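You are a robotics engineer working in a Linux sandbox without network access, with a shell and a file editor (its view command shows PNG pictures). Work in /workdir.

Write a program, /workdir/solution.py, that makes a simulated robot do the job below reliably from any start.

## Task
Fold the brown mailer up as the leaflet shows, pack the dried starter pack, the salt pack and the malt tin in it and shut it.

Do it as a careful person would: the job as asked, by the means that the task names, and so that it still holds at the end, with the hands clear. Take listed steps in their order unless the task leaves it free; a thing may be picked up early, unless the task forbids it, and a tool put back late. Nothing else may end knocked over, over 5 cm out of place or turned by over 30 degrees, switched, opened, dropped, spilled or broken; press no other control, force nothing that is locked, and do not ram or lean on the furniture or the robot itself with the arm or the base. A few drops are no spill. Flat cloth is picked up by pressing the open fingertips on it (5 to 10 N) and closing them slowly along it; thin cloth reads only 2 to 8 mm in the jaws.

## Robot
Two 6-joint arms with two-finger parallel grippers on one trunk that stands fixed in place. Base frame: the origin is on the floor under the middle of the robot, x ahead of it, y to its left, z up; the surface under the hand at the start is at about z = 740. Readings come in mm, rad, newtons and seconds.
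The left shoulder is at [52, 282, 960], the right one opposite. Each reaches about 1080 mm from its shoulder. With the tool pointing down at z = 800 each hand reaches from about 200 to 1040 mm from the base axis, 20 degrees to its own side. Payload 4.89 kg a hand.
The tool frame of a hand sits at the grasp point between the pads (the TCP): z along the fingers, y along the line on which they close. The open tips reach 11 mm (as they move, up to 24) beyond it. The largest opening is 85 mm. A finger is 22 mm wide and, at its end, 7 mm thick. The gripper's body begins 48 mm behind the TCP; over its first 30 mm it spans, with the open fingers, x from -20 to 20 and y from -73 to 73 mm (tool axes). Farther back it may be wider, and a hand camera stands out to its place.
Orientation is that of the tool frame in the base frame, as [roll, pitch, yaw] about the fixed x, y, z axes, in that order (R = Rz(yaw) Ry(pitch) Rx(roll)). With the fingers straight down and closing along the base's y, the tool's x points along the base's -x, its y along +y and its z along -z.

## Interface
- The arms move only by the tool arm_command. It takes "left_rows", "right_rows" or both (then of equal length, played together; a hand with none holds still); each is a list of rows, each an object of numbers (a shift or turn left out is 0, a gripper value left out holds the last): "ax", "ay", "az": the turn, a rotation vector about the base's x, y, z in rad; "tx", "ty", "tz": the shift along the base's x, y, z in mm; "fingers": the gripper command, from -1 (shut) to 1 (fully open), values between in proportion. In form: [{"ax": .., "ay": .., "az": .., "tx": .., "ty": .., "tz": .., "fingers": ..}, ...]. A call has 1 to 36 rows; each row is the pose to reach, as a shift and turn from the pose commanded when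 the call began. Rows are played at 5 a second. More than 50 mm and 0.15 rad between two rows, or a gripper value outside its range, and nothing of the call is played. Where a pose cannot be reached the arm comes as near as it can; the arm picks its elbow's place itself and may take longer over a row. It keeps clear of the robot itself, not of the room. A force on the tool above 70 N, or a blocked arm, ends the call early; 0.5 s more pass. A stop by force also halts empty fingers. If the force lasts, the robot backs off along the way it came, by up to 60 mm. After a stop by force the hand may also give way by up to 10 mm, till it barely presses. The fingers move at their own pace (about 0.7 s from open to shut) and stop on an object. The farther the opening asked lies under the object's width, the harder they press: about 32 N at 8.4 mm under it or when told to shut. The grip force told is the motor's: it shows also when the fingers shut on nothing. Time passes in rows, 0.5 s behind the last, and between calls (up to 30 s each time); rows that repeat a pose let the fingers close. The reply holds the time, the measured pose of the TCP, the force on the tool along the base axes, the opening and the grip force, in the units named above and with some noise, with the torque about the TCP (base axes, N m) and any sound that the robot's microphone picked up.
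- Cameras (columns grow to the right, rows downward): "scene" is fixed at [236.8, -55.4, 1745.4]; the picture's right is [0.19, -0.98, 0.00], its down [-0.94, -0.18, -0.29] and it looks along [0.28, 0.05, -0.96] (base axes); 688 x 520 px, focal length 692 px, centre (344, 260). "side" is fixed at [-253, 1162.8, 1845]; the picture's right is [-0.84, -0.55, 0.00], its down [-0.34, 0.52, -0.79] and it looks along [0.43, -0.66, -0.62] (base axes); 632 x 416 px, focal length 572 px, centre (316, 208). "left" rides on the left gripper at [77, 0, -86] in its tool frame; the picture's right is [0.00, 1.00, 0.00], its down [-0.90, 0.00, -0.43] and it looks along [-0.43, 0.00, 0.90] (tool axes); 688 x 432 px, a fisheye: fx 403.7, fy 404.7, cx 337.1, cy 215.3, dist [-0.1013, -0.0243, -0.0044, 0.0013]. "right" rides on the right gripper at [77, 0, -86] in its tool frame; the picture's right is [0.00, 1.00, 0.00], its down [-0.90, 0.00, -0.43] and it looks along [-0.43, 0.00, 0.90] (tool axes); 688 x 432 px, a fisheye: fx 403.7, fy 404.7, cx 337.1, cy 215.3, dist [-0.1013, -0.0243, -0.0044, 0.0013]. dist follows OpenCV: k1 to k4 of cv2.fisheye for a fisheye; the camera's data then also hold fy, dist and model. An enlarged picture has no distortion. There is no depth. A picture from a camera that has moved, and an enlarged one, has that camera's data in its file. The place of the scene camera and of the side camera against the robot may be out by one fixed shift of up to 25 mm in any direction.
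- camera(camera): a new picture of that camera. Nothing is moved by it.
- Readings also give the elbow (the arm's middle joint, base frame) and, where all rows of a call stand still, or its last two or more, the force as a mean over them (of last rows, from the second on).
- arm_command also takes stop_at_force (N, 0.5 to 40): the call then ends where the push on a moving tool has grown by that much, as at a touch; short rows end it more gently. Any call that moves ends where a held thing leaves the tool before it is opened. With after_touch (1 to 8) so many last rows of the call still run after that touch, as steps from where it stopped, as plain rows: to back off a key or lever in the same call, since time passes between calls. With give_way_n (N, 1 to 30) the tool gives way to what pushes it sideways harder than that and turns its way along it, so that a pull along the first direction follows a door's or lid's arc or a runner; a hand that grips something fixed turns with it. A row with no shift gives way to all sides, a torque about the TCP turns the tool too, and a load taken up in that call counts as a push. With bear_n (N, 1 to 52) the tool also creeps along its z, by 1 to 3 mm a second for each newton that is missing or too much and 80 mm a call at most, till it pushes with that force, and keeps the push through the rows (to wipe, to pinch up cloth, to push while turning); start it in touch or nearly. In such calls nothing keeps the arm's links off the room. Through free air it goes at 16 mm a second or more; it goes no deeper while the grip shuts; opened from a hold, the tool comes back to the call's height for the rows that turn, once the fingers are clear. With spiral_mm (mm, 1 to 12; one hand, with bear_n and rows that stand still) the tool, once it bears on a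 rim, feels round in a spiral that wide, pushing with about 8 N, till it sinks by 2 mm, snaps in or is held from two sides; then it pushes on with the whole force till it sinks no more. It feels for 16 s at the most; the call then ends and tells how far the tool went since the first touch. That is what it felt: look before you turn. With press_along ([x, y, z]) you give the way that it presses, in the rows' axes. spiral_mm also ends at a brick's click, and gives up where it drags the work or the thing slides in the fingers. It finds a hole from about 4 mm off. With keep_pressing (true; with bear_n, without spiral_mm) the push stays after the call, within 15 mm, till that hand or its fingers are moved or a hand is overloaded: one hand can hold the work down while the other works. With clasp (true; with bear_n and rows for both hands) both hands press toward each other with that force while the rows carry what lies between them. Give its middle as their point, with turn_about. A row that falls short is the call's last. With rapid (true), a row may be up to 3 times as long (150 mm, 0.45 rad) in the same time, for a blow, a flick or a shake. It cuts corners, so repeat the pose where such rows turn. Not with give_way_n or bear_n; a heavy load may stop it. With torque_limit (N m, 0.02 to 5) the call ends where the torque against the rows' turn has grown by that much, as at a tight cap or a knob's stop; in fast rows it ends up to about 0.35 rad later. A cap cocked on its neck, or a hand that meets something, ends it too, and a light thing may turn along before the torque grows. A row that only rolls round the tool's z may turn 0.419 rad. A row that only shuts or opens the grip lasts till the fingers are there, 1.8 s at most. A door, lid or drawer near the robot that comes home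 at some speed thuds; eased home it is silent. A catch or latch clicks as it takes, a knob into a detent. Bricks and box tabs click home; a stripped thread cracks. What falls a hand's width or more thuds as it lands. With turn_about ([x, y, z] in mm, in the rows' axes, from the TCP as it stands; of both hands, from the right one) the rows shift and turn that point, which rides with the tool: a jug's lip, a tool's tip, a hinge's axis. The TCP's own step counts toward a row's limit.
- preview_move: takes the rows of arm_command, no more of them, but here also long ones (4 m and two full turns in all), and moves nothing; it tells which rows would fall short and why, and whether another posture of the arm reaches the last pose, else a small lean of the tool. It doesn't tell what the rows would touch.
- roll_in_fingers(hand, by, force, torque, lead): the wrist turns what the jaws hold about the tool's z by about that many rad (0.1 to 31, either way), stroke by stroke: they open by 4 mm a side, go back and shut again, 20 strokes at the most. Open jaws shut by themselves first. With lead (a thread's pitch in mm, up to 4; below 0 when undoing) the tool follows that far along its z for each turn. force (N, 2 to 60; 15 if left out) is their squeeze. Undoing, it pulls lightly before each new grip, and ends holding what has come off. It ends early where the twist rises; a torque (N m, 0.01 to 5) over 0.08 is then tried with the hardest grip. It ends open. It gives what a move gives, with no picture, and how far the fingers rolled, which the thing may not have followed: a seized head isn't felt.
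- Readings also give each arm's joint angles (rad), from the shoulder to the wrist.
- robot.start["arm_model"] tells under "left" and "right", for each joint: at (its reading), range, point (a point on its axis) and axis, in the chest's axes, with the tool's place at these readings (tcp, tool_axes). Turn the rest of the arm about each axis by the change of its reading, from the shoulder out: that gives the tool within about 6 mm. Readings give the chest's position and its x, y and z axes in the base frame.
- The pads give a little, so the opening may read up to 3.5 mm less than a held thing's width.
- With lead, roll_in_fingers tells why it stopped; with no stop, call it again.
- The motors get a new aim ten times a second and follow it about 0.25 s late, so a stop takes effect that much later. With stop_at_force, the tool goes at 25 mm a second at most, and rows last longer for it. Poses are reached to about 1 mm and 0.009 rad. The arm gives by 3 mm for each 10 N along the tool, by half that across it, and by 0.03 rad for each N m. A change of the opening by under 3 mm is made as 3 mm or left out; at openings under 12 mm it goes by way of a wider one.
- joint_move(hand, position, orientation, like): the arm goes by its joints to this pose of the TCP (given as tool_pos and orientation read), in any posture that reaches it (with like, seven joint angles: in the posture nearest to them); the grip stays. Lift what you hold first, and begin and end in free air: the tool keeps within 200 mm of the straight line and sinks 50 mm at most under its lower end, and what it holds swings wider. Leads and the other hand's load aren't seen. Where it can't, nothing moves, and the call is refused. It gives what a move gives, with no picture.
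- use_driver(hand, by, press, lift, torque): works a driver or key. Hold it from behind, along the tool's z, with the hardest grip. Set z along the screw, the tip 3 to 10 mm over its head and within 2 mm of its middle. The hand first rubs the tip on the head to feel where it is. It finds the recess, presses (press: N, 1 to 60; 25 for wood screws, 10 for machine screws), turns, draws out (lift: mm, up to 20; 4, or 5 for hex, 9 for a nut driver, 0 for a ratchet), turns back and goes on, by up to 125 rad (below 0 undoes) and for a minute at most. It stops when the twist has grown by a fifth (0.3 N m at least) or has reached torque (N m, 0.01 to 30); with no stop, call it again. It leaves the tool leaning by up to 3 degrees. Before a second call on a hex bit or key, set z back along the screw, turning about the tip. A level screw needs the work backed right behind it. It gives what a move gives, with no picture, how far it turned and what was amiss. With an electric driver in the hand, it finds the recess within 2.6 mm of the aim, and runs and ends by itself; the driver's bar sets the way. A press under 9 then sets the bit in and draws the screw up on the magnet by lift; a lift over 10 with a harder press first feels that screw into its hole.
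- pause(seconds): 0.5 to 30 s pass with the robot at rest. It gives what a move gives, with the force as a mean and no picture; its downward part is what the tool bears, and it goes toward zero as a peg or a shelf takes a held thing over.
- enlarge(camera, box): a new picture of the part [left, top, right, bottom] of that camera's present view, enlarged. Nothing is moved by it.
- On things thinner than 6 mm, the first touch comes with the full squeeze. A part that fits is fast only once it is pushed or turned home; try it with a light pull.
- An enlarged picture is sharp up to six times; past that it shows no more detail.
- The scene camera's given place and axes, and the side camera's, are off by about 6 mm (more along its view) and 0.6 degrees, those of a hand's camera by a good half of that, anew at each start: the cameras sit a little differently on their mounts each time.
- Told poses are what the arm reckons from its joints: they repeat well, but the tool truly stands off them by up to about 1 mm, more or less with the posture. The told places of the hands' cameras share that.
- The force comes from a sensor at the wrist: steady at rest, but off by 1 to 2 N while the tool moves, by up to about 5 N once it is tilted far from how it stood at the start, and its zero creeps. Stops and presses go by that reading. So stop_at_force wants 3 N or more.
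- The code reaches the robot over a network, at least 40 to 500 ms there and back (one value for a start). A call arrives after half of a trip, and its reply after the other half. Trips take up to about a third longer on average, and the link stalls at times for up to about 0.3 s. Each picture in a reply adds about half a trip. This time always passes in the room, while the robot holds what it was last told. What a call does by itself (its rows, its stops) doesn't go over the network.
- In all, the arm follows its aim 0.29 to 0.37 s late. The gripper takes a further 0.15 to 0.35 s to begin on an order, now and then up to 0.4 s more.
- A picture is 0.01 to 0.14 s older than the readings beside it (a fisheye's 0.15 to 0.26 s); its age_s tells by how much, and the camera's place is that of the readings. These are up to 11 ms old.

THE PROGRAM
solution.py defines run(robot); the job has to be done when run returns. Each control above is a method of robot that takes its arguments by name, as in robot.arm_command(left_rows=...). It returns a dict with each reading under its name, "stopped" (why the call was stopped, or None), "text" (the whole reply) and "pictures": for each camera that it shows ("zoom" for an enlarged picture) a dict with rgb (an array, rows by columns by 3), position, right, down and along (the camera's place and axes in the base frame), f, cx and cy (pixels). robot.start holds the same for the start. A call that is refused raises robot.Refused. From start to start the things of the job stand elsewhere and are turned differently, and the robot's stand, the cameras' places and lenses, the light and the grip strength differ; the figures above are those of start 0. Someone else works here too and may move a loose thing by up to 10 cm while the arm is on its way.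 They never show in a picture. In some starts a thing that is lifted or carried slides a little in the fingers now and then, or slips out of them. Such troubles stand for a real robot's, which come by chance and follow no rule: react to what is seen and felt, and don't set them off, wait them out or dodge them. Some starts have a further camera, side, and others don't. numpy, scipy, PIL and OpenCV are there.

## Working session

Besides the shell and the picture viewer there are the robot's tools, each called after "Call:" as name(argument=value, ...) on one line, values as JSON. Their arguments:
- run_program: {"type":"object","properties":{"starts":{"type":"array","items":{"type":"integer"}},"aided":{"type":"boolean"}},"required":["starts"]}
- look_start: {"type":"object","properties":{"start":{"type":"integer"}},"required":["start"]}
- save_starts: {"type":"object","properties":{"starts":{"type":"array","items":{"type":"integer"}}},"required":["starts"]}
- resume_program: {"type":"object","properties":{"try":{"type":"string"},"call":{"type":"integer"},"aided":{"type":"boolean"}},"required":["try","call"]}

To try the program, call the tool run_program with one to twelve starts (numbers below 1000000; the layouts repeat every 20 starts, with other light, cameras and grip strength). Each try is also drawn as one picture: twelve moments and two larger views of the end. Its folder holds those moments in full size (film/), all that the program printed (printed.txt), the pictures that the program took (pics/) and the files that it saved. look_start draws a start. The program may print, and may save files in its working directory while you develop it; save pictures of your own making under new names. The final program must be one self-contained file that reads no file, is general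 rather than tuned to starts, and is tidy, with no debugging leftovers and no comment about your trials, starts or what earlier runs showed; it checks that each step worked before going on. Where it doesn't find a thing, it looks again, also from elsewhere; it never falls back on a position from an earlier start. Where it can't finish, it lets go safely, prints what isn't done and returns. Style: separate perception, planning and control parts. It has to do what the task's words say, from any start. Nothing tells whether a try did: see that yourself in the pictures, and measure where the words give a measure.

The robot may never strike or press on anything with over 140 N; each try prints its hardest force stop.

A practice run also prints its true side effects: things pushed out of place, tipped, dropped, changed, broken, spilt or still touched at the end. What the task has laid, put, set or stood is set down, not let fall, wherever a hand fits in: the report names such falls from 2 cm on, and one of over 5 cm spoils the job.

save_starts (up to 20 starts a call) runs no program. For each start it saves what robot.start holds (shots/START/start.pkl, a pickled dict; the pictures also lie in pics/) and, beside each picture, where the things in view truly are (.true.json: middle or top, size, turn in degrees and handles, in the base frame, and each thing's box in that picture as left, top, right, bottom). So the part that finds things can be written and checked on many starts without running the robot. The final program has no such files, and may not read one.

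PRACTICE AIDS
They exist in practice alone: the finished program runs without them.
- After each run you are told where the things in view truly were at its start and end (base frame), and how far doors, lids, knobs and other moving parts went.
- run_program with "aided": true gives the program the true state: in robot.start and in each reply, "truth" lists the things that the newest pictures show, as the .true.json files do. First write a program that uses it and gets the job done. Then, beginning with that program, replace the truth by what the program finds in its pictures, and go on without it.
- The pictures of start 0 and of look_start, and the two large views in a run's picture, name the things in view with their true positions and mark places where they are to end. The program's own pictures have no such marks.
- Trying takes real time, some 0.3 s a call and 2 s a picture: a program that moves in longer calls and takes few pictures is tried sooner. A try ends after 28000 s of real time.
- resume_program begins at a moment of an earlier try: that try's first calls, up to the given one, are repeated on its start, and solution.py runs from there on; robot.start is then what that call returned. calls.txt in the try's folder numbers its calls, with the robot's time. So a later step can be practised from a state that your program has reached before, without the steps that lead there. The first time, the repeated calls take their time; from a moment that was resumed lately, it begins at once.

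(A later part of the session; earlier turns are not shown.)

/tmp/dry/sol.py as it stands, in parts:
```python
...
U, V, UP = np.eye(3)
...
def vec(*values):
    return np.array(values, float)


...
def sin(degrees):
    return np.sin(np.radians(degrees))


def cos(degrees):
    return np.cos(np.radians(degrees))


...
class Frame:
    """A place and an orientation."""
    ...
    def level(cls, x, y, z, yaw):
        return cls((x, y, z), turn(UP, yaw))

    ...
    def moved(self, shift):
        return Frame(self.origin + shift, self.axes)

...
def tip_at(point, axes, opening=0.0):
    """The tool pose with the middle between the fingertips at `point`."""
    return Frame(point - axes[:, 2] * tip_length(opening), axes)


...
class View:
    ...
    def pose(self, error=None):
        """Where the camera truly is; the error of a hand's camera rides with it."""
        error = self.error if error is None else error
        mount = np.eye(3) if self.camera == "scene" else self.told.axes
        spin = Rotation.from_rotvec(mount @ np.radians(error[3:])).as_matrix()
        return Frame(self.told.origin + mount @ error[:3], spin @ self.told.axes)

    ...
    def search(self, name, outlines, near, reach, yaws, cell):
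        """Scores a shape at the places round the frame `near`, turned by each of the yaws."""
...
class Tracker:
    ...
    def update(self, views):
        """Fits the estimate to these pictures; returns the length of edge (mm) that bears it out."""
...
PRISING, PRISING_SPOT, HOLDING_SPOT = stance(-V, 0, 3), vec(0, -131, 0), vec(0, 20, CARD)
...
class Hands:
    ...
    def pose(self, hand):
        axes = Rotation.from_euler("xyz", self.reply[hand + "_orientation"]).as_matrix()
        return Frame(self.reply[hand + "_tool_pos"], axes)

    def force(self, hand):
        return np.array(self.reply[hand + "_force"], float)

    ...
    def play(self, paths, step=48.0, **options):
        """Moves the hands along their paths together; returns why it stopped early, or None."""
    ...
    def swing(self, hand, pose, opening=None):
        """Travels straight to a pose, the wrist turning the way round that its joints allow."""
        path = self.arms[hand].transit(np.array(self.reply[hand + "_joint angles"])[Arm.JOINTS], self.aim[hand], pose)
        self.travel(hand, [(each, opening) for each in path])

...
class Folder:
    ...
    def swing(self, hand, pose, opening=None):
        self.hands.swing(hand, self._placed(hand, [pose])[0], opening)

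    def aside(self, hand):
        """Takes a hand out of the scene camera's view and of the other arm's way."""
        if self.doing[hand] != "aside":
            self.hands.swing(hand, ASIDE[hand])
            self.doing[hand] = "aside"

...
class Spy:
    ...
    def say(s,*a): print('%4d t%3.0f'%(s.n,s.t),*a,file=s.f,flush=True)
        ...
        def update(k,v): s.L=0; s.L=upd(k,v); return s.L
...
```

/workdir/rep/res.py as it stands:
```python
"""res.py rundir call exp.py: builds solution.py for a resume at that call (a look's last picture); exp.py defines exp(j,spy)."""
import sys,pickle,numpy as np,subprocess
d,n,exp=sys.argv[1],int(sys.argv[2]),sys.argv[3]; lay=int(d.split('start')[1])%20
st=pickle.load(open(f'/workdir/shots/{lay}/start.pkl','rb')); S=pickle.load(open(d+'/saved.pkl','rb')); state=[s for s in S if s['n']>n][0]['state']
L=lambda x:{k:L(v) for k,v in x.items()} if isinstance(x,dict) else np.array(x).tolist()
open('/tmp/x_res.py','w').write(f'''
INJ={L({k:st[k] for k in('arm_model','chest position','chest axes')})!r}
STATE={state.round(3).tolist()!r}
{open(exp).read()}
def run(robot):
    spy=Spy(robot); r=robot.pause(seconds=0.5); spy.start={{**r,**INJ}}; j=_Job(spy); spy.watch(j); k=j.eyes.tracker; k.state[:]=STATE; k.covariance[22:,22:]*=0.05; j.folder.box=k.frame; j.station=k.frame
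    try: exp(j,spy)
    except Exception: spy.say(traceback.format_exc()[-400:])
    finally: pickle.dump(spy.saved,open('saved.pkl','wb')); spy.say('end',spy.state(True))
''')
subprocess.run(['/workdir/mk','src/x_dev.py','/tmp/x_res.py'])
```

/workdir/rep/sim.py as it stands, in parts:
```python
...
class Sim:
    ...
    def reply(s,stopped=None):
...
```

```bash
cd /workdir; cat src/a_geometry.py; cat src/x_dev.py
```

```text
import re
from itertools import product

import cv2
import numpy as np
from scipy import ndimage, sparse
from scipy.sparse.csgraph import dijkstra
from scipy.spatial.transform import Rotation

# ======================================================================================
# Geometry: small helpers, the gripper and the mailer (mm and degrees throughout)
# ======================================================================================

U, V, UP = np.eye(3)
SIDE = {"left": -1, "right": 1}
OTHER = {"left": "right", "right": "left"}


class Trouble(Exception):
    """A step could not be done."""


def vec(*values):
    return np.array(values, float)


def unit(v):
    return np.asarray(v, float) / np.linalg.norm(v)


def sin(degrees):
    return np.sin(np.radians(degrees))


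def cos(degrees):
    return np.cos(np.radians(degrees))


def wrap(degrees, period=360.0):
    return (degrees + period / 2) % period - period / 2


def turn(axis, degrees):
    return Rotation.from_rotvec(unit(axis) * np.radians(degrees)).as_matrix()


def blend(first, last, part):
    """The orientation that lies so far on the way from one to the other."""
    return Rotation.from_rotvec(Rotation.from_matrix(last @ first.T).as_rotvec() * part).as_matrix() @ first


def sweep(first, last, step):
    return np.linspace(first, last, int(np.ceil(abs(last - first) / step)) + 1)


class Frame:
    """A place and an orientation."""

    def __init__(self, origin, axes):
        self.origin, self.axes = np.asarray(origin, float), np.asarray(axes, float)

    @classmethod
    def level(cls, x, y, z, yaw):
        return cls((x, y, z), turn(UP, yaw))

    @property
    def yaw(self):
        return np.degrees(np.arctan2(self.axes[1, 0], self.axes[0, 0]))

    def __mul__(self, other):
        return Frame(self.world(other.origin), self.axes @ other.axes)

    def inverse(self):
        return Frame(-self.origin @ self.axes, self.axes.T)

    def world(self, points):
        return np.asarray(points) @ self.axes.T + self.origin

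    def local(self, points):
        return (np.asarray(points) - self.origin) @ self.axes

    def moved(self, shift):
        return Frame(self.origin + shift, self.axes)

    def drawn_back(self, distance):
        return self.moved(-distance * self.axes[:, 2])


PAD_HALF_WIDTH, PAD_THICKNESS = 11.0, 6.7


def tip_length(opening):
    """How far the fingertips reach beyond the TCP at this opening."""
    return np.sqrt(57.5 ** 2 - (opening / 2 - 5.5) ** 2) - 33.0


def stance(camera, lean_u=0.0, lean_v=0.0):
    """Tool axes with the fingers down, the wrist leaning so, and the camera toward `camera`."""
    z = -unit((np.tan(np.radians(lean_u)), np.tan(np.radians(lean_v)), 1.0))
    x = unit(camera - z * (camera @ z))
    return np.column_stack([x, np.cross(z, x), z])


def tip_at(point, axes, opening=0.0):
    """The tool pose with the middle between the fingertips at `point`."""
    return Frame(point - axes[:, 2] * tip_length(opening), axes)


def tip_against(point, push, axes, opening=0.0):
    """The tool pose whose fingertips, moving along `push`, just reach `point`."""
    reach = PAD_HALF_WIDTH * abs(axes[:, 0] @ push) + (opening / 2 + PAD_THICKNESS) * abs(axes[:, 1] @ push)
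    return tip_at(point - reach * push, axes, opening)


# The mailer's frame lies on the table under the middle of its base: u runs along the base to the
# right, v across it toward the lid. Outlines are those of the flat blank.
CARD = 3.0
HALF_DEPTH, HALF_LENGTH, EAR_HINGE, WING_HINGE, WALL, LID = 51.6, 93.4, 90.0, 82.0, 61.0, 99.6


def both_halves(half):
    return half + [(-u, v) for u, v in half[::-1]]


def describe_mailer():
    """For each panel: the one it hangs on, a point of its crease, the way out from there, its outline."""
    panels = {
        "base": (None, (0, 0), V, both_halves([(93.4, -51.6), (93.4, 51.6)])),
        "front": ("base", (0, -51.6), -V, both_halves([(5, -103), (12, -112.6), (90, -112.6), (90, -51.6)])),
        "back": ("base", (0, 51.6), V, both_halves([(90, 51.6), (90, 112.6)])),
        "lid": ("back", (0, 112.6), V, both_halves([(82, 112.6), (82, 212.2)])),
        "flap": ("lid", (0, 212.2), V, both_halves([(77.5, 212.2), (77.5, 244.5), (74.6, 255.5), (66.5, 263.6), (55.5, 266.5)])),
    }
    ear = [(90, 54.5), (137.5, 54.5), (137.5, 94), (112, 110), (90, 110)]
    wing = [(82, 114.5), (92, 115.5), (108, 123), (124, 139), (134, 157), (134, 187), (82, 206)]
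    for hand, s in SIDE.items():
        for name, parent, hinge, outline in (
                ("back ear", "back", 90, ear),
                ("front ear", "front", 90, [(u, -v) for u, v in ear]),
                ("wing", "lid", 82, wing),
                ("outer", "base", 93.4, [(93.4, -53), (154.4, -53), (154.4, 53), (93.4, 53)]),
                ("top", hand + " outer", 154.4, [(154.4, -49), (161.3, -49), (161.3, 49), (154.4, 49)]),
                ("inner", hand + " top", 161.3, [(161.3, -49), (220.3, -46), (220.3, 46), (161.3, 49)])):
            panels[f"{hand} {name}"] = (parent, (s * hinge, 0), s * U, [(s * u, v) for u, v in outline])
    return panels


def dotted(outline, spacing=6.0):
    """Points all round an outline, its corners among them."""
    corners = np.array(outline, float)
    return np.vstack([np.linspace(a, b, int(np.linalg.norm(b - a) / spacing) + 1, endpoint=False)
                      for a, b in zip(corners, np.roll(corners, -1, axis=0))])


PANELS = describe_mailer()
CREASES = list(PANELS)[1:]
FLAT_FACES = {name: [np.insert(dotted(panel[3]), 2, z, axis=1) for z in (0, CARD)] for name, panel in PANELS.items()}


def mailer_faces(angles):
    """The outlines of both faces of every panel, with the creases bent by these angles."""
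    frames = {"base": Frame(np.zeros(3), np.eye(3))}
    for name, angle in zip(CREASES, angles):
        parent, hinge, out, _ = PANELS[name]
        hinge, spin = vec(*hinge, CARD / 2), turn(vec(out[1], -out[0], 0), angle)
        frames[name] = frames[parent] * Frame(hinge - spin @ hinge, spin)
    return [frames[name].world(face) for name in PANELS for face in FLAT_FACES[name]]


# The things to pack: width and length (a round one has none), and their common height.
THINGS = {"malt tin": (46.0, None), "dried starter pack": (45.0, 70.0), "salt pack": (40.0, 65.0)}
THING_HEIGHT = 17.0


def thing_outline(name, z):
    """A thing's outline at this height, its width along x."""
    width, length = THINGS[name]
    if length:
        outline = dotted(both_halves([(width / 2, -length / 2), (width / 2, length / 2)]))
    else:
        outline = width / 2 * np.c_[cos(np.arange(0, 360, 15)), sin(np.arange(0, 360, 15))]
    return np.insert(outline, 2, z, axis=1)


# ---------------- development only ----------------
import pickle, traceback
np.set_printoptions(precision=1, suppress=True, linewidth=250)
def short(n): return ''.join(w[0] for w in n.split()) if n!='lid' else n
PIV={'back wall':(0,51.6),'front wall':(0,-51.6),'left outer wall':(-93.4,0),'right outer wall':(93.4,0)}
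MINE={'fw':'front','bw':'back','lid':'lid','tf':'flap',**{h[0]+k:f'{h} {n}' for h in SIDE for k,n in dict(be='back ear',fe='front ear',lw='wing',ow='outer',wt='top',iw='inner').items()}}
class Spy:
    def __init__(s,robot):
        s.r=robot; s.T={}; s.n=0; s.t=0; s.f=open('log.txt','w'); s.g=open('all.txt','w'); s.ang={}; s.saved=[]; s.job=None; s.pics=[]
    def say(s,*a): print('%4d t%3.0f'%(s.n,s.t),*a,file=s.f,flush=True)
    def __getattr__(s,n):
        f=getattr(s.r,n)
        if n in('start','Refused'): return f
        def g(**k):
            s.n+=1; r=f(**k); s.t=r.get('time',s.t); now={t['name'].replace('brown mailer ',''):t for t in r.get('truth',[])}
            s.T={**s.T,**now} if n in('camera','enlarge') else now
            if n in('camera','enlarge'): s.pics.append(s.n); s.saved.append(dict(n=s.n,cam=k['camera'],truth=now,state=s.job.eyes.tracker.state.copy()))
            else:
                x=' | '.join(l for l in r['text'].split('\n') if l.strip() and not l.startswith(('time','left_','right_','chest','left joints allow','right joints allow','stops so far','hardest press')) and 'as much as was asked' not in l)
                print(s.n,'t%.0f'%s.t,n,*[(h[0],np.round(r[h+'_tool_pos']).tolist(),np.round(r[h+'_force']).tolist(),r[h+'_gripper_width']) for h in SIDE],*['%s=%.0f'%(short(k),v['now']) for k,v in now.items() if 'now' in v and short(k) in MINE],file=s.g,flush=True)
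                if x: s.say('    >',(x or r['stopped'])[:230])
            return r
        return g
    def fit(s):
        T=s.T; A=[];B=[]
        for k,p in PIV.items():
            if k in T and 'pivot' in T[k]: A.append(p); B.append(T[k]['pivot'][:2])
        if 'brown mailer' in T:
            m=T['brown mailer']
            for e in(-1,0,1): A.append((e*60,0)); B.append(np.array(m['centre'][:2])+e*60*vec(cos(m['yaw']),sin(m['yaw'])))
        if len(A)<2: return None
        A=np.array(A,float);B=np.array(B,float); a,b=(A-A.mean(0))@[1,1j],(B-B.mean(0))@[1,1j]; z=np.sum(b*a.conj()); z/=abs(z); c=B.mean(0)@[1,1j]-z*(A.mean(0)@[1,1j])
        return Frame.level(c.real,c.imag,740,np.degrees(np.angle(z)))
    def state(s,est=False):
        j=s.job; f=s.fit(); now={short(k):round(v['now']) for k,v in s.T.items() if 'now' in v and short(k) in MINE}; out=[]
        ch={k:v for k,v in now.items() if abs(v-s.ang.get(k,0))>=3}; s.ang.update(ch)
        if f and j.box: d=f.local(j.box.origin); out.append('err(%.1f %.1f %.1f)'%(d[0],d[1],wrap(j.box.yaw-f.yaw)))
        m=s.T.get('brown mailer',{})
        if m and m.get('tilt',0)>2: out.append('tilt%.0f'%m['tilt'])
        out+=['%s=%d'%x for x in ch.items()]
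        if est: out+=['[%s~%d/%d]'%(k,j.angle(MINE[k]),v) for k,v in now.items() if abs(j.angle(MINE[k])-v)>5]
        else: out+=['%s%s w%.1f'%(k[0].upper(),j.hands.force(k)@j.box.axes,j.hands.opening(k)) for k in SIDE if j.box and j.folder.doing[k] in('pinching','pressing')]
        return ' '.join(out)
    def watch(s,job):
        s.job=job
        def wrapup(o,name,after):
            f=getattr(o,name)
            def g(*a,**k):
                try: r=f(*a,**k)
                except Trouble as e: s.say('!!',name,e,s.state()); raise
                after(name,a,r); return r
            setattr(o,name,g)
        fr=lambda f:f and '%.0f %.0f %.0f'%(*f.origin[:2],f.yaw)
        for n in 'drag hold_down hold_front hold_under_flap hold_back back_stop carry prise_front_wall slide fold_front_wall scoop fold_back_wall fold_ear fold_wing raise_side roll seat pick put shove fold_flap tuck_in press_lid put_back'.split():
            wrapup(job.folder,n,lambda n,a,r:s.say(' ',n,a[0] if a and isinstance(a[0],str) else '',s.state(),'w%.1f'%job.hands.opening('right') if n=='pick' else ''))
        upd=Tracker.update
        def update(k,v): s.L=0; s.L=upd(k,v); return s.L
        Tracker.update=update
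        wrapup(job,'look',lambda n,a,r:s.say('look',fr(job.box),'L%d'%s.L,s.state(True)))
        wrapup(job,'gauge',lambda n,a,r:s.say('gauged',fr(job.box),s.state(True),job.eyes.tracker.state[22:].reshape(3,6).round(1).tolist()))
        wrapup(job,'map_table',lambda n,a,r:(s.say('map edge %.0f back %.0f'%(job.planner.table.edge.mean(),job.planner.table.back),{k[:4]:[fr(x) for x in v] for k,v in job.places.items()}),pickle.dump(dict(vars(job.planner.table)),open('map%d.pkl'%s.n,'wb'))))
        wrapup(job.planner,'station',lambda n,a,r:s.say('station',a[0],fr(r)))
        wrapup(job.planner,'prise',lambda n,a,r:s.say('plan',r[0],r[1],r[2][:,2]*10))
        wrapup(job.planner,'slide',lambda n,a,r:s.say('plan slide',r[0],len(r[2]),'of',len(a[1]),fr(r[2][-1])))
        def thing(n,a,r):
            t=s.T.get(a[0]); s.say('thing',a[0][:4],fr(r),t and r and 'err %s %.0f'%((r.origin-t['centre'])[:2],wrap(r.yaw+90-t['yaw'],180)))
        wrapup(job.eyes,'measure_thing',thing)
        wrapup(job.eyes,'sees_inside',lambda n,a,r:s.say('inside',a[0][:4],r,[(k[:4],(s.fit() or job.box).local(s.T[k]['centre']),round(s.T[k].get('tilt',0))) for k in THINGS if k in s.T]))
        best=Matches.best
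        def b(m):
            r=best(m); s.scores.append('%.2f'%r[1]); return r
        s.scores=[]; Matches.best=b; say=s.say
        def say2(*a): say(*a,'sc '+','.join(s.scores[-9:]) if s.scores else ''); s.scores.clear()
        s.say=say2
_run,_Job=run,Job
def run(robot):
    global Job
    spy=Spy(robot)
    def Job(r): j=_Job(r); spy.watch(j); globals().get('tweak',lambda *a:0)(j,spy); return j
    try: _run(spy)
    except Exception: traceback.print_exc(); spy.say(traceback.format_exc())
    finally: pickle.dump(spy.saved,open('saved.pkl','wb')); spy.say('end',spy.state(True))
```

```bash
cd /workdir; ./lg 037 72 | head -40; ls runs | tail -8; sed -n 20,34p runs/037_start72/all.txt | cut -c1-200; ./lg 037 67 | grep -n -B12 -A12 "did not come" | head -5
```

```text
  21 t 45 map edge 228 back 704 {'malt': ['488 -95 -90'], 'drie': ['320 -152 -35'], 'salt': ['378 -30 -125']} 
  21 t 45 gauged 439 243 -108 err(-1.7 -0.4 0.1) [[16.3, 22.7, -0.1, 0.1, 0.2, -0.3], [1.3, 0.1, 0.7, -0.2, -0.1, -0.0], [-1.2, 3.7, -4.1, -0.2, -0.2, -0.2]] 
  21 t 45 plan left -60 [-1.7 -4.7 -8.7] 
  25 t 58   hold_down right err(-1.0 -0.1 -0.0) R[10.1  0.4 34.6] w0.0  
  26 t 58 look 439 243 -108 L1800 err(-1.3 -0.6 -0.0) 
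  30 t 67     > stopped in row 4 (left hand): the force on the tool passed its limit at 70 N (the readings are from after the stop) 
  30 t 67 !! prise_front_wall the left hand was stopped: stopped in row 4 (left hand): the force on the tool passed its limit at 70 N (the readings are from after the stop) err(-0.9 -0.8 -0.
  37 t 83 look 439 244 -108 L2010 err(-1.6 -0.6 0.1) 
  37 t 83 plan left -60 [-1.7 -4.7 -8.7] 
  41 t 95   hold_down right err(-1.4 -0.8 -0.1) R[10.3  1.1 37.5] w0.0  
  42 t 95 look 439 244 -108 L1800 err(-1.6 -0.8 -0.1) 
  45 t103     > stopped in row 2 (left hand): the force on the tool passed its limit at 70 N (the readings are from after the stop) 
  45 t103 !! prise_front_wall the left hand was stopped: stopped in row 2 (left hand): the force on the tool passed its limit at 70 N (the readings are from after the stop) err(-0.6 -1.2 -0.
  52 t119 look 440 245 -108 L2005 err(-1.7 -0.8 0.2) 
  52 t119 plan left -60 [-1.7 -4.7 -8.7] 
  56 t130   hold_down right err(-1.2 -1.4 -0.0) R[11.4  0.6 39.6] w0.0  
  57 t130 look 440 245 -108 L1750 err(-1.6 -1.3 -0.0) 
  60 t138     > stopped in row 2 (left hand): the force on the tool passed its limit at 70 N (the readings are from after the stop) 
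  60 t138 !! prise_front_wall the left hand was stopped: stopped in row 2 (left hand): the force on the tool passed its limit at 70 N (the readings are from after the stop) err(-0.8 -1.4 -0.
  67 t154 look 440 246 -108 L1915 err(-1.7 -1.2 0.2) 
  67 t154 end err(-1.7 -1.2 0.2) 
037_start73
037_start77
038_start72
039_start72
040_start72
041_start72
sol_030.py
sol_037.py
30 t67 arm_command ('l', [339.0, 339.0, 764.0], [-0.0, -0.0, 0.0], 0.0) ('r', [467.0, 230.0, 769.0], [1.0, 0.0, 4.0], 0.0) bw=0 lfe=0 fw=0 rbe=0 lbe=0 row=0 low=0 lid=-0 rfe=0 lwt=-0 rwt=-0
31 t69 arm_command ('l', [343.0, 338.0, 854.0], [-0.0, -0.0, -0.0], 0.0) ('r', [468.0, 230.0, 769.0], [1.0, -0.0, 3.0], 0.0) bw=0 fw=-0 rbe=0 lbe=0 row=0 lfe=0 low=0 lid=-0 rfe=0 rwt=-0 lwt=-0
32 t70 arm_command ('l', [344.0, 338.0, 980.0], [-0.0, -0.0, -0.0], 0.0) ('r', [468.0, 230.0, 769.0], [1.0, 1.0, 2.0], 0.0) bw=0 fw=-0 rbe=0 lbe=0 row=0 low=0 lid=-0 rfe=0 rwt=-0 lfe=0 lwt=-0
33 t74 arm_command ('l', [200.0, 770.0, 1040.0], [0.0, 0.0, -0.0], 0.0) ('r', [468.0, 230.0, 769.0], [1.0, -1.0, 3.0], 0.0) bw=0 fw=-0 rbe=0 lbe=0 row=0 low=0 lid=-0 rfe=0 rwt=-0 lfe=0 lwt=-0
34 t76 arm_command ('l', [200.0, 770.0, 1040.0], [0.0, 0.0, -0.0], 0.0) ('r', [503.0, 203.0, 845.0], [2.0, 1.0, -1.0], 0.0) bw=0 lid=-0 rbe=0 rlw=-0 row=0 lbe=0 llw=-0 fw=-0 rwt=-0 low=0 tf=-0
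35 t78 arm_command ('l', [200.0, 770.0, 1040.0], [0.0, -0.0, 0.0], 0.0) ('r', [502.0, 203.0, 980.0], [2.0, 2.0, -2.0], 0.0) bw=0 lid=-0 rbe=0 rlw=-0 row=0 lbe=0 llw=-0 fw=-0 rwt=-0 low=0 tf=-0
36 t83 arm_command ('l', [200.0, 770.0, 1040.0], [0.0, -0.0, 0.0], 0.0) ('r', [430.0, -660.0, 1040.0], [0.0, 0.0, -0.0], 0.0)
38 t91 arm_command ('l', [200.0, 770.0, 1040.0], [0.0, -0.0, 0.0], 0.0) ('r', [481.0, 220.0, 865.0], [1.0, 1.0, -1.0], 0.0) bw=0 rbe=0 lid=-0 row=0 lbe=0 fw=-0 low=0 rlw=-0 rwt=-0 llw=-0 rfe=0
39 t92 arm_command ('l', [200.0, 770.0, 1040.0], [-0.0, -1.0, 0.0], 0.0) ('r', [468.0, 230.0, 780.0], [1.0, 1.0, -1.0], 0.0) bw=0 fw=-0 rbe=0 row=0 lbe=0 low=0 lid=-0 rfe=0 rwt=-0 lfe=0 lwt=-0
40 t94 arm_command ('l', [200.0, 770.0, 1040.0], [-0.0, -0.0, 0.0], 0.0) ('r', [468.0, 230.0, 769.0], [-2.0, -7.0, 24.0], 0.0) bw=0 fw=0 rbe=0 row=0 lbe=0 low=0 lid=-0 rfe=0 rwt=-0 lfe=0 lwt=-0
41 t95 arm_command ('l', [199.0, 769.0, 1040.0], [0.0, -0.0, 0.0], 0.0) ('r', [468.0, 230.0, 769.0], [-2.0, -10.0, 38.0], 0.0) bw=0 fw=0 rbe=0 row=0 lbe=0 low=0 lid=-0 rfe=0 rwt=-0 lfe=0 lwt=-0
43 t100 arm_command ('l', [334.0, 341.0, 874.0], [-0.0, 0.0, 1.0], 0.0) ('r', [468.0, 230.0, 769.0], [-2.0, -9.0, 37.0], 0.0) bw=0 fw=0 rbe=0 row=0 lbe=0 low=0 lid=-0 lfe=0 rfe=0 rwt=-0 lwt=-0
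44 t101 arm_command ('l', [334.0, 340.0, 775.0], [-1.0, -0.0, 0.0], 0.0) ('r', [468.0, 230.0, 769.0], [-2.0, -9.0, 38.0], 0.0) bw=0 lfe=0 fw=0 rbe=0 row=0 lbe=0 low=0 lid=-0 rfe=0 rwt=-0 lwt=-0
45 t103 arm_command ('l', [334.0, 341.0, 765.0], [0.0, 0.0, 1.0], 0.0) ('r', [468.0, 231.0, 769.0], [-1.0, -1.0, 4.0], 0.0) bw=0 lfe=0 fw=0 rbe=0 row=0 lbe=0 low=0 lid=-0 rfe=0 rwt=-0 lwt=-0
46 t104 arm_command ('l', [338.0, 340.0, 853.0], [-1.0, 0.0, -0.0], 0.0) ('r', [469.0, 231.0, 769.0], [0.0, 1.0, 4.0], 0.0) bw=0 fw=0 rbe=0 row=0 lbe=0 lfe=0 low=0 lid=-0 rfe=0 rwt=-0 lwt=-0
```

```bash
cd /workdir; for r in 038 039 040 041; do echo == $r; cat runs/${r}_*/log.txt | cut -c1-220 | head -30; done; cat runs/037_start72/calls.txt | sed -n 24,36p | cut -c1-400
```

```text
== 038
   3 t 67 0 3 0 [-0.7 -0.4  0.9] [-0.5 -0.6  0. ] [3.14, -0.054, 2.829] 
   6 t 71 0 3 0 [-0.3 -0.2  0.8] [ 0.  -0.7  0.4] [3.14, -0.054, 2.829] 
   9 t 75 1.5 3 0 [0.1 0.3 1.7] [ 0.9 -0.9  2.9] [3.117, -0.05, 2.831] 
  12 t 79 -1.5 3 0 [-0.1  0.8  2. ] [ 1.1 -0.7  2.7] [-3.115, -0.051, 2.828] 
  15 t 83 0 5 0 [-0.7 -0.1  2.8] [ 0.6 -0.8  2.4] [-3.139, -0.087, 2.829] 
  18 t 87 0 1.5 0 [-0.2 -0.6  0.8] [0.2 0.  0.3] [-3.14, -0.026, 2.829] 
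  21 t 91 0 3 3 [-0.6 -0.2  0.9] [ 0.3 -0.4  0.2] [-3.14, -0.054, 2.885] 
  24 t 95 0 3 -3 [-0.2  0.1  0.8] [-0.1 -0.4  0.4] [3.141, -0.054, 2.778] 
  27 t 99 3 3 0 [-0.6  0.3  1.2] [-0.1 -0.3  0.3] [3.088, -0.047, 2.833] 
  30 t103 -3 4 0 [ 0.2 -0.4  0.9] [-0.2 -0.1  0.8] [-3.091, -0.073, 2.826] 
  33 t107 0 3 0 [-0.2  0.1  1.7] [ 0.9 -0.9  2.6] [3.138, -0.047, 2.831] 
  33 t107 end  
== 039
   4 t 67     > stopped in row 4 (left hand): the force on the tool passed its limit at 70 N (the readings are from after the stop); the commanded pose is now the measured one 
   4 t 67 0 3 0 [-0.8 -0.6  4.2] [-0.7 -0.7  4.3] in row 4[0.1 0.  1.4] [-3.138, -0.052, 2.833] 
   9 t 73     > stopped in row 4 (left hand): the force on the tool passed its limit at 70 N (the readings are from after the stop); the commanded pose is now the measured one 
   9 t 73 0 3 0 [-0.3 -0.3  0.9] [-1.   0.1  3.9] in row 4[-4.2 -2.2 13.1] [3.138, -0.058, 2.824] 
  14 t 79     > stopped in row 3 (left hand): the force on the tool passed its limit at 70 N (the readings are from after the stop); the commanded pose is now the measured one 
  14 t 79 0 3 0 [-0.8 -0.4  0.6] [-1.  -0.4  3.8] in row 3[-1.1  0.   2. ] [-3.138, -0.054, 2.831] 
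  15 t 79     > stopped in row 1 (left hand): the force on the tool passed its limit at 70 N (the readings are from after the stop); the commanded pose is now the measured one 
  15 t 79 , self._placed(hand, path), step)
    ~~~~~~~~~~~~~~~^^^^^^^^^^^^^^^^^^^^^^^^^^^^^^^^^^^^^^
  File "solution.py", line 914, in move
    raise Trouble(f"the {hand} hand was stopped: {stopped}")
<run_path>.Trouble: the left hand was stopped: stopped in row 1 (left hand): the force on the tool passed its limit at 70 N (the readings are from after the stop); the commanded pose is now the measured one
 
  15 t 79 end  
== 040
   3 t 66     > stopped in row 2 (left hand): the force on the tool passed its limit at 70 N (the readings are from after the stop); the commanded pose is now the measured one 
   3 t 66 0 3 0 -60 in row 2[-1.1 -0.7 -0.8] 
   5 t 69     > stopped in row 2 (left hand): the force on the tool passed its limit at 70 N (the readings are from after the stop); the commanded pose is now the measured one 
   5 t 69 0 3 0 -20 in row 2[-0.1 -0.1  1. ] 
   7 t 71     > stopped in row 2 (left hand): the force on the tool passed its limit at 70 N (the readings are from after the stop); the commanded pose is now the measured one 
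   7 t 71 0 3 0 -60 in row 2[ 0.  -0.5  0.6] 
  10 t 77     > stopped in row 6 (left hand): the force on the tool passed its limit at 70 N (the readings are from after the stop); the commanded pose is now the measured one 
  10 t 77 1.5 3 0 -60 [ 1.1 -0.1  1. ] in row 6[-0.7 -0.3  2.5] 
  13 t 81     > stopped in row 4 (left hand): the force on the tool passed its limit at 70 N (the readings are from after the stop); the commanded pose is now the measured one 
  13 t 81 -1.5 3 0 -60 [-1.5 -0.3  4.5] in row 4[-6.  -1.4 20.6] 
  16 t 84     > stopped in row 4 (left hand): the force on the tool passed its limit at 70 N (the readings are from after the stop); the commanded pose is now the measured one 
  16 t 84 0 5 0 -60 [-1.3 -0.2  3.3] in row 4[-2.5 -2.  14.9] 
  19 t 88     > stopped in row 5 (left hand): the force on the tool passed its limit at 70 N (the readings are from after the stop); the commanded pose is now the measured one 
  19 t 88 0 1.5 0 -60 [-0.8 -0.5  3.3] in row 5[0.2 0.2 0.8] 
  22 t 91     > stopped in row 3 (left hand): the force on the tool passed its limit at 70 N (the readings are from after the stop); the commanded pose is now the measured one 
  22 t 91 0 3 4 -60 [-0.5  0.   1.2] in row 3[-0.5  0.   0.9] 
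  24 t 94     > stopped in row 2 (left hand): the force on the tool passed its limit at 70 N (the readings are from after the stop); the commanded pose is now the measured one 
  24 t 94 0 3 -4 -60 in row 2[-2.1 -0.8 -0.6] 
  27 t 98     > stopped in row 5 (left hand): the force on the tool passed its limit at 70 N (the readings are from after the stop); the commanded pose is now the measured one 
  27 t 98 3 3 0 -60 [-1.2  0.1  3.1] in row 5[ 0.2 -0.3  1.3] 
  31 t104 -3 4 0 -60 [-1.2  0.1  5.7] [-0.6 -0.5  4.3] [ 2.2 -0.1  4.3] 
  34 t106     > stopped in row 1 (left hand): the force on the tool passed its limit at 70 N (the readings are from after the stop); the commanded pose is now the measured one 
  34 t106 0 3 0 -60 [1.9 0.3 6.8] in row 1[-1.3 -0.7 11.8] 
  34 t106 end  
== 041
   1 t 61  for shift in way])
    ~~~~~~~~~~~^^^^^^^^^^^^^^^^^^^^^^^^^^^^^^^^^^^^^^^^^^^^^
  File "solution.py", line 983, in travel
    self.hands.travel(hand, self._placed(hand, path), step)
    ~~~~~~~~~~~~~~~~~^^^^^^^^^^^^^^^^^^^^^^^^^^^^^^^^^^^^^^
  File "solution.py", line 922, in travel
    raise Trouble(f"the {hand} hand fell {miss:.0f} mm short")
<run_path>.Trouble: the right hand fell 16 mm short
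 
   1 t 61 end  
24 56.6 s arm_command
25 57.6 s arm_command
26 57.8 s enlarge
27 63.2 s arm_command
28 64.8 s arm_command
29 66.0 s arm_command
30 67.3 s arm_command
31 68.7 s arm_command
32 70.0 s arm_command
33 74.0 s arm_command
34 76.3 s arm_command
35 77.7 s arm_command
36 83.3 s arm_command
```

```bash
cd /workdir; grep -h -o "hardest press[^|]*" runs/037_start72/log.txt runs/04[01]_*/log.txt runs/039_*/log.txt | sort | uniq -c | head; ls runs/037_start72; grep -h -i "hardest" runs/037_start72/*.txt | head -3 | cut -c1-300
cat > exp/s7.py <<'E'
def exp(j,spy):
    F,H=j.folder,j.hands; H.play({'right':[H.pose('right').moved(UP*200)]}); H.aim['right']=H.pose('right'); F.doing.update(left='aside',right='moving'); F.aside('right')
    def test(h,x,y,yaw):
        b=Frame.level(x,y,740,yaw); p=b*tip_at(vec(0,0,.57),PRISING); out=[]; way=b.axes[:,1]
        H.swing(h,p.moved(UP*40),0)
        for path in ([p.moved(UP*10),p.moved(UP*2),p.moved(-UP*1.8)],[p.moved(way*v-UP*1.8) for v in(3,6,9,12,15,15)]):
            st=H.play({h:path},12); out.append((st or '')[8:16]+str(H.force(h)))
            if st: break
        t=[l for l in H.reply['text'].split('\n') if 'hardest' in l]
        H.play({h:[p.moved(UP*40)]}); H.aim[h]=H.pose(h)
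        spy.say(h,x,y,yaw,*out,t)
    for a in [(315,346,-108),(315,346,-60),(315,346,-90),(315,346,-150),(358,479,-108),(450,560,-108),(600,520,-108),(265,194,-108),(260,100,-108)]: test('left',*a)
    F.doing['left']='moving'; H.play({'left':[H.pose('left').moved(UP*150)]}); H.aim['left']=H.pose('left'); F.aside('left')
    for a in [(260,100,-108),(265,194,-108),(315,346,-108),(315,346,-90)]: test('right',*a)
E
python3 rep/res.py runs/037_start72 26 exp/s7.py
```

```text
all.txt
calls.txt
film
film.png
log.txt
map21.pkl
pics
printed.txt
saved.pkl
solution.py
```

Call:
resume_program(try="037_start72", call=26, aided=true)

```text
start 72: the program ran to its end; ended at 153 s after 47 calls; force stops 8, the hardest at 70 N; side effects: none; picture: runs/042_start72/film.png
truly, at the start (base frame, mm): brown mailer middle [439.0, 241.0, 741.0], turned -108.0 degrees; dried starter pack middle [321.0, -150.0, 748.0], turned -120.0 degrees; brown mailer inside top [443.0, 240.0, 743.0], turned -108.0 degrees; salt pack middle [378.0, -28.0, 748.0], turned -34.0 degrees; malt tin middle [488.0, -95.0, 748.0], turned 145.0 degrees; brown mailer left inner wall middle [497.0, 423.0, 741.0], turned to -0.0 degrees (shut 90.0, open 0.0); brown mailer left wall top middle [487.0, 392.0, 741.0], turned to -0.0 degrees (shut 90.0, open 0.0); brown mailer left back ear middle [550.0, 324.0, 741.0], turned to 0.0 degrees (shut 90.0, open 0.0); brown mailer left outer wall middle [477.0, 359.0, 741.0], turned to -0.0 degrees (shut 90.0, open 0.0); brown mailer left lid wing middle [625.0, 291.0, 741.0], turned to 0.0 degrees (shut 90.0, open 0.0); lid disc middle [540.0, -260.0, 750.0], turned -90.0 degrees; leaflet middle [754.0, -390.0, 873.0], turned -90.0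 degrees; brown mailer left front ear middle [397.0, 373.0, 741.0], turned to -0.0 degrees (shut 90.0, open 0.0); jar seal middle [445.0, -250.0, 745.0], turned -90.0 degrees; raisin jar middle [475.0, -390.0, 799.0], turned -90.0 degrees; brown mailer back wall middle [517.0, 216.0, 741.0], turned to -0.0 degrees (shut 90.0, open 0.0)
truly, at the end (base frame, mm): brown mailer middle [439.0, 242.0, 742.0], turned -108.0 degrees; dried starter pack middle [321.0, -150.0, 748.0], turned -120.0 degrees; brown mailer inside top [443.0, 240.0, 743.0], turned -108.0 degrees; salt pack middle [378.0, -28.0, 748.0], turned -34.0 degrees; malt tin middle [488.0, -95.0, 748.0], turned 145.0 degrees; brown mailer front wall middle [361.0, 267.0, 742.0], turned to 0.0 degrees (shut 90.0, open 0.0); brown mailer left front ear middle [396.0, 373.0, 742.0], turned to 0.0 degrees (shut 90.0, open 0.0); brown mailer left outer wall middle [477.0, 360.0, 742.0], turned to 0.0 degrees (shut 90.0, open 0.0); brown mailer right front ear middle [328.0, 159.0, 742.0], turned to 0.0 degrees (shut 90.0, open 0.0); brown mailer left wall top middle [487.0, 392.0, 742.0], turned to -0.0 degrees (shut 90.0, open 0.0); brown mailer left inner wall middle [497.0, 423.0, 742.0], turned to -0.0 degrees (shut 90.0, open 0.0); brown mailer right outer wall middle [401.0, 124.0, 742.0], turned to 0.0 degrees (shut 90.0, open 0.0); brown mailer back wall middle [517.0, 217.0, 742.0], turned to 0.0 degrees (shut 90.0, open 0.0); brown mailer left back ear middle [550.0, 324.0, 742.0], turned to 0.0 degrees (shut 90.0, open 0.0); brown mailer right wall top middle [391.0, 91.0, 742.0], turned to -0.0 degrees (shut 90.0, open 0.0); brown mailer right back ear middle [481.0, 110.0, 742.0], turned to 0.0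 degrees (shut 90.0, open 0.0)
truly, parts that move: brown mailer left inner wall turns from 90 (shut) to 0 (open) degrees: -0 at the start, -0 to -0 on the way, -0 at the end; brown mailer left wall top turns from 90 (shut) to 0 (open) degrees: -0 at the start, -0 to -0 on the way, -0 at the end; brown mailer left back ear turns from 90 (shut) to 0 (open) degrees: 0 at the start, 0 to 0 on the way, 0 at the end; brown mailer left outer wall turns from 90 (shut) to 0 (open) degrees: -0 at the start, -0 to -0 on the way, 0 at the end; brown mailer left lid wing turns from 90 (shut) to 0 (open) degrees: 0 at the start, 0 to 0 on the way, -0 at the end; brown mailer left front ear turns from 90 (shut) to 0 (open) degrees: -0 at the start, -0 to -0 on the way, 0 at the end; brown mailer back wall turns from 90 (shut) to 0 (open) degrees: -0 at the start, -0 to -0 on the way, 0 at the end; brown mailer front wall turns from 90 (shut) to 0 (open) degrees: 0 at the start, 0 to 0 on the way, 0 at the end
```

```bash
cd /workdir; grep -v "> stopped" runs/042_start72/log.txt | cut -c1-220
```

```text
   6 t 78 left 315 346 -108 [-2.3 -0.5  8.8] in row 4[-3.6  0.1 -0.5] ['stops so far: 1, the hardest at 70 N'] 
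  10 t 85 left 315 346 -60 [0.9 0.1 1.6] in row 1[2.1 0.3 3.1] ['stops so far: 2, the hardest at 70 N'] 
  13 t 89 left 315 346 -90 in row 5[-1.  -0.5  0.6] ['stops so far: 4, the hardest at 70 N'] 
  16 t 95 left 315 346 -150 in row 5[-0.5 -0.4  2.9] ['stops so far: 5, the hardest at 70 N'] 
  20 t101 left 358 479 -108 [-1.4 -0.8  5.8] in row 4[-0.1 -0.5  0.2] ['stops so far: 7, the hardest at 70 N'] 
  24 t107 left 450 560 -108 [-0.6  0.6  4.1] [-2.3  0.   4.3] ['stops so far: 7, the hardest at 70 N'] 
  28 t115 left 600 520 -108 [-0.7 -0.5  2.7] [-2.5  0.   3.4] ['stops so far: 7, the hardest at 70 N'] 
  31 t122 left 265 194 -108 in row 5[ 0.2 -0.4  1.2] ['stops so far: 8, the hardest at 70 N'] 
  35 t128 left 260 100 -108 [-1.1  0.4  4.6] [-3.5  0.8  5.5] ['stops so far: 8, the hardest at 70 N'] 
  41 t145 right 260 100 -108 [ 1.2 -1.6  2.6] [-1.8 -0.2  2.5] ['stops so far: 8, the hardest at 70 N'] 
  45 t151 right 265 194 -108 [ 0.4 -1.   3.4] [-2.4  1.6  4.7] ['stops so far: 8, the hardest at 70 N'] 
  46 t153     > right hand out of reach, approached as far as the arm can: row 4 (row 4: the arm would meet the other arm; short by 18.0 mm and 0.0 rad) 
  46 t153 ", line 1826, in test
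    H.swing(h,p.moved(UP*40),0)
    ~~~~~~~^^^^^^^^^^^^^^^^^^^^
  File "solution.py", line 927, in swing
    self.travel(hand, [(each, opening) for each in path])
    ~~~~~~~~~~~^^^^^^^^^^^^^^^^^^^^^^^^^^^^^^^^^^^^^^^^^^
  File "solution.py", line 922, in travel
    raise Trouble(f"the {hand} hand fell {miss:.0f} mm short")
<run_path>.Trouble: the right hand fell 18 mm short
 
  46 t153 end err(-1.2 -0.6 -0.1) 
```

```bash
cd /workdir; cat > rep/prs.py <<'E'
import glob,re,sys,numpy as np
for d in sorted(glob.glob('/workdir/runs/0*_start*')):
    if int(d.split('/')[-1][:3])<int(sys.argv[1]): continue
    try: L=open(d+'/log.txt').read().split('\n')
    except: continue
    box=None
    for i,l in enumerate(L):
        m=re.search(r'(?:gauged|look) (-?\d+) (-?\d+) (-?\d+)',l)
        if m: box=list(map(float,m.groups()))
        m=re.search(r'plan (left|right) (-?\d+) \[(.*?)\]',l)
        if m and box:
            h=m[1];u=float(m[2]); c,s=np.cos(np.radians(box[2])),np.sin(np.radians(box[2])); W=lambda u,v:np.array([box[0]+c*u-s*v,box[1]+s*u+c*v])
            B={'left':np.array([60,420]),'right':np.array([60,-420])}; o='left' if h=='right' else 'right'; z=np.array(m[3].split(),float)/10
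            nxt=L[i+1:i+12]; res=''
            for x in nxt:
                if 'plan' in x: break
                if '70 N' in x and '!!' in x: res+=' SPIKE:'+x.split('!!')[1].split()[0]
                k=re.search(r'hold_down.*\[(.*?)\]',x)
                if k and '!!' not in x: res+=' hold %.0f'%float(k[1].split()[-1])
                k=re.search(r'prise_front_wall.*?(fw=-?\d+|$)',x)
                if k and '!!' not in x: res+=' '+(k[1] or 'fw=0')
            print(d.split('/')[-1],box,h,u,'lifter dist %.0f'%np.linalg.norm(W(u,-120)-B[h]),'holder dist %.0f wrist %.0f'%(np.linalg.norm(W(0,20)-B[o]),np.linalg.norm(W(-z[0]*260,20-z[1]*260)-B[o])),res)
E
python3 rep/prs.py 26
```

```text
026_start21 [557.0, 76.0, 34.0] right -60.0 lifter dist 630 holder dist 586 wrist 497  hold 40 fw=58
026_start26 [461.0, 383.0, -62.0] right 60.0 lifter dist 765 holder dist 420 wrist 510  hold 34 fw=57
026_start34 [491.0, 62.0, -102.0] left -60.0 lifter dist 426 holder dist 657 wrist 694  hold 39 fw=57
027_start22 [294.0, 230.0, -82.0] right 60.0 lifter dist 587 holder dist 315 wrist 390  hold 38
027_start22 [294.0, 230.0, -82.0] right 60.0 lifter dist 587 holder dist 315 wrist 390  hold 42
027_start22 [295.0, 230.0, -81.0] right 60.0 lifter dist 586 holder dist 316 wrist 389  hold 45
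027_start23 [460.0, 280.0, 0.0] right 60.0 lifter dist 740 holder dist 418 wrist 356  hold 42 fw=56
027_start36 [467.0, 216.0, 32.0] right -60.0 lifter dist 655 holder dist 438 wrist 374  hold 40 fw=57
027_start39 [298.0, 175.0, -90.0] right 60.0 lifter dist 548 holder dist 356 wrist 430  hold 38
027_start39 [298.0, 174.0, -90.0] right 60.0 lifter dist 547 holder dist 356 wrist 430  hold 41
027_start39 [299.0, 174.0, -90.0] right 60.0 lifter dist 547 holder dist 357 wrist 431  hold 45
027_start58 [450.0, 196.0, 132.0] left -60.0 lifter dist 552 holder dist 710 wrist 609  hold 35 fw=57
030_start37 [351.0, 225.0, -91.0] right 60.0 lifter dist 611 holder dist 367 wrist 460  hold 37 fw=57
030_start42 [337.0, 231.0, -81.0] right 60.0 lifter dist 597 holder dist 350 wrist 429  hold 37 fw=56
030_start43 [460.0, 280.0, 1.0] right 60.0 lifter dist 742 holder dist 417 wrist 353  hold 42 fw=56
030_start45 [414.0, 243.0, -15.0] right 60.0 lifter dist 654 holder dist 392 wrist 349  hold 37 fw=56
030_start54 [492.0, 61.0, -102.0] left -60.0 lifter dist 428 holder dist 657 wrist 695  hold 40 SPIKE:prise_front_wall
030_start54 [494.0, 60.0, -103.0] left -60.0 lifter dist 430 holder dist 657 wrist 693  hold 40 fw=57
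030_start59 [348.0, 176.0, -89.0] right 60.0 lifter dist 560 holder dist 393 wrist 473  hold 41 fw=56
030_start78 [449.0, 197.0, 132.0] left -60.0 lifter dist 551 holder dist 710 wrist 610  hold 34 fw=58
037_start255 [439.0, 126.0, -105.0] left -60.0 lifter dist 346 holder dist 672 wrist 687  hold 36 SPIKE:prise_front_wall
037_start255 [438.0, 125.0, -105.0] left -60.0 lifter dist 346 holder dist 670 wrist 686  hold 40 fw=56
037_start60 [429.0, 205.0, -156.0] left -60.0 lifter dist 384 holder dist 714 wrist 614  hold 36 fw=56
037_start61 [558.0, 76.0, 34.0] right -60.0 lifter dist 630 holder dist 587 wrist 498  hold 39 fw=58
037_start64 [382.0, 115.0, -25.0] right 60.0 lifter dist 516 holder dist 438 wrist 377  hold 42 fw=56
037_start66 [461.0, 383.0, -62.0] right 60.0 lifter dist 765 holder dist 420 wrist 510  hold 34 fw=0
037_start66 [462.0, 383.0, -61.0] right 60.0 lifter dist 765 holder dist 420 wrist 510  hold 38 fw=56
037_start67 [347.0, 205.0, -56.0] right 60.0 lifter dist 554 holder dist 366 wrist 393  hold 39 fw=5
037_start67 [349.0, 205.0, -55.0] right 60.0 lifter dist 555 holder dist 367 wrist 392  hold 41 fw=57
037_start69 [448.0, 166.0, -5.0] right 60.0 lifter dist 636 holder dist 455 wrist 373  hold 42 fw=58
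037_start70 [362.0, 209.0, -85.0] right 60.0 lifter dist 589 holder dist 384 wrist 466  hold 34 fw=0
037_start70 [365.0, 208.0, -83.0] right 60.0 lifter dist 587 holder dist 387 wrist 466  hold 44 fw=56
037_start71 [443.0, 252.0, -27.0] right 60.0 lifter dist 660 holder dist 420 wrist 409  hold 33 fw=56
037_start72 [439.0, 243.0, -108.0] left -60.0 lifter dist 295 holder dist 768 wrist 764  hold 35 SPIKE:prise_front_wall
037_start72 [439.0, 244.0, -108.0] left -60.0 lifter dist 295 holder dist 769 wrist 765  hold 38 SPIKE:prise_front_wall
037_start72 [440.0, 245.0, -108.0] left -60.0 lifter dist 296 holder dist 770 wrist 766  hold 40 SPIKE:prise_front_wall
037_start73 [427.0, 123.0, 11.0] right -60.0 lifter dist 530 holder dist 457 wrist 411  hold 37 fw=57
037_start77 [353.0, 226.0, -91.0] right 60.0 lifter dist 613 holder dist 368 wrist 462  hold 40 fw=56
```

```bash
cd /workdir; ./lg 030 54 | head -12; grep -E "^(2[3-9]|3[0-4]) " runs/030_start54/all.txt | cut -c1-150;  ./lg 037 255 | head -9; grep -E "^(2[6-9]|3[0-4]) " runs/037_start255/all.txt | cut -c1-150; grep -h "70 N" runs/03[0-7]*/log.txt | grep '!!' | cut -c1-110 | sort | uniq | head -20
```

```text
  21 t 48 map edge 284 back 768 {'malt': ['682 -150 -90'], 'drie': ['352 -180 -95'], 'salt': ['360 -270 -30', '328 -375 -45', '180 -148 -135']} 
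  21 t 48 gauged 492 61 -102 err(0.4 0.0 0.6) [[-9.3, -38.2, 1.5, 0.0, 0.2, -0.4], [-2.1, -1.0, -8.3, 0.0, -0.2, 0.3], [-0.8, -0.2, -4.3, -0.2, -0.1, -0.3]] 
  21 t 48 plan left -60 [-1.7 -4.7 -8.7] 
  25 t 61   hold_down right err(1.1 0.2 0.2) R[ 9.3 -5.4 40. ] w0.0  
  26 t 61 look 491 61 -102 L770 err(0.6 -0.5 0.2) 
  33 t 76     > stopped in row 2 (right hand): the force on the tool passed its limit at 70 N (the readings are from after the stop) 
  33 t 76 !! prise_front_wall the left hand was stopped: stopped in row 2 (right hand): the force on the tool passed its limit at 70 N (the readings are from after the stop) err(1.3 -2.5 0.6
  40 t 93 look 494 60 -103 L1515 err(1.6 -0.1 0.2) 
  40 t 93 plan left -60 [-1.7 -4.7 -8.7] 
  44 t104   hold_down right err(1.5 -0.3 0.2) R[10.9 -3.8 39.8] w0.0  
  45 t104 look 494 61 -103 L720 err(1.4 -0.3 0.2) 
  56 t128   prise_front_wall left err(3.2 -2.8 0.9) fw=57 R[ 7.7  2.3 37.1] w0.0  
  21 t 47 map edge 284 back 768 {'malt': ['382 -260 -90'], 'drie': ['512 -120 -100'], 'salt': ['635 -128 -175']} 
  21 t 47 gauged 439 126 -105 err(0.0 0.7 -0.5) [[34.4, -9.8, -2.8, 0.1, 0.1, -0.6], [3.5, -0.5, 1.5, 0.0, 0.3, 0.1], [-0.7, 0.6, 3.4, -0.0, -0.2, 0.0]] 
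  21 t 47 plan left -60 [-1.7 -4.7 -8.7] 
  25 t 59   hold_down right err(0.1 0.6 -0.0) R[ 8.8 -3.1 36.5] w0.0  
  26 t 59 look 438 125 -105 L1540 err(0.8 -0.3 0.0) 
  30 t 70     > stopped in row 4 (left hand): the force on the tool passed its limit at 70 N (the readings are from after the stop) 
  30 t 70 !! prise_front_wall the left hand was stopped: stopped in row 4 (left hand): the force on the tool passed its limit at 70 N (the readings are from after the stop) err(1.0 -0.4 -0.2
  37 t 86 look 438 125 -105 L1970 err(0.9 -0.8 -0.4) 
  37 t 86 plan left -60 [-1.7 -4.7 -8.7] 
27 t65 arm_command ('l', [330.0, 218.0, 875.0], [1.0, 0.0, 1.0], 0.0) ('r', [468.0, 114.0, 768.0], [-5.0, -7.0, 37.0], 0.0) bw=0 fw=0 rbe=0 row=0 lbe=
28 t67 arm_command ('l', [328.0, 218.0, 774.0], [0.0, -0.0, 0.0], 0.0) ('r', [468.0, 114.0, 768.0], [-5.0, -7.0, 37.0], 0.0) bw=0 lfe=0 fw=0 rbe=0 row
29 t68 arm_command ('l', [330.0, 217.0, 765.0], [0.0, 0.0, 3.0], 0.0) ('r', [468.0, 114.0, 768.0], [-4.0, -7.0, 36.0], 0.0) bw=0 lfe=0 fw=0 rbe=0 row=
30 t70 arm_command ('l', [336.0, 216.0, 764.0], [2.0, -0.0, 0.0], 0.0) ('r', [468.0, 114.0, 769.0], [-2.0, 0.0, 5.0], 0.0) bw=0 lfe=0 fw=-0 rbe=0 row=
31 t72 arm_command ('l', [341.0, 214.0, 854.0], [-1.0, -0.0, -0.0], 0.0) ('r', [468.0, 114.0, 769.0], [-1.0, 1.0, -0.0], 0.0) bw=0 fw=0 rbe=0 row=0 lb
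32 t73 arm_command ('l', [340.0, 214.0, 980.0], [-0.0, 0.0, -0.0], 0.0) ('r', [468.0, 114.0, 769.0], [-0.0, 1.0, -0.0], 0.0) bw=0 fw=0 rbe=0 row=0 lbe
33 t78 arm_command ('l', [200.0, 770.0, 1039.0], [1.0, -0.0, -1.0], 0.0) ('r', [468.0, 114.0, 769.0], [-0.0, 1.0, -1.0], 0.0) bw=0 fw=0 rbe=0 row=0 lb
34 t79 arm_command ('l', [201.0, 769.0, 1040.0], [1.0, -0.0, -1.0], 0.0) ('r', [504.0, 88.0, 847.0], [-1.0, 1.0, -1.0], 0.0) bw=0 lid=-0 rbe=0 rlw=-0 
  30 t 67 !! prise_front_wall the left hand was stopped: stopped in row 4 (left hand): the force on the tool p
  30 t 70 !! prise_front_wall the left hand was stopped: stopped in row 4 (left hand): the force on the tool p
  33 t 76 !! prise_front_wall the left hand was stopped: stopped in row 2 (right hand): the force on the tool 
  45 t103 !! prise_front_wall the left hand was stopped: stopped in row 2 (left hand): the force on the tool p
  60 t138 !! prise_front_wall the left hand was stopped: stopped in row 2 (left hand): the force on the tool pgrep: runs/030_start54/all.txt: No such file or directory
```

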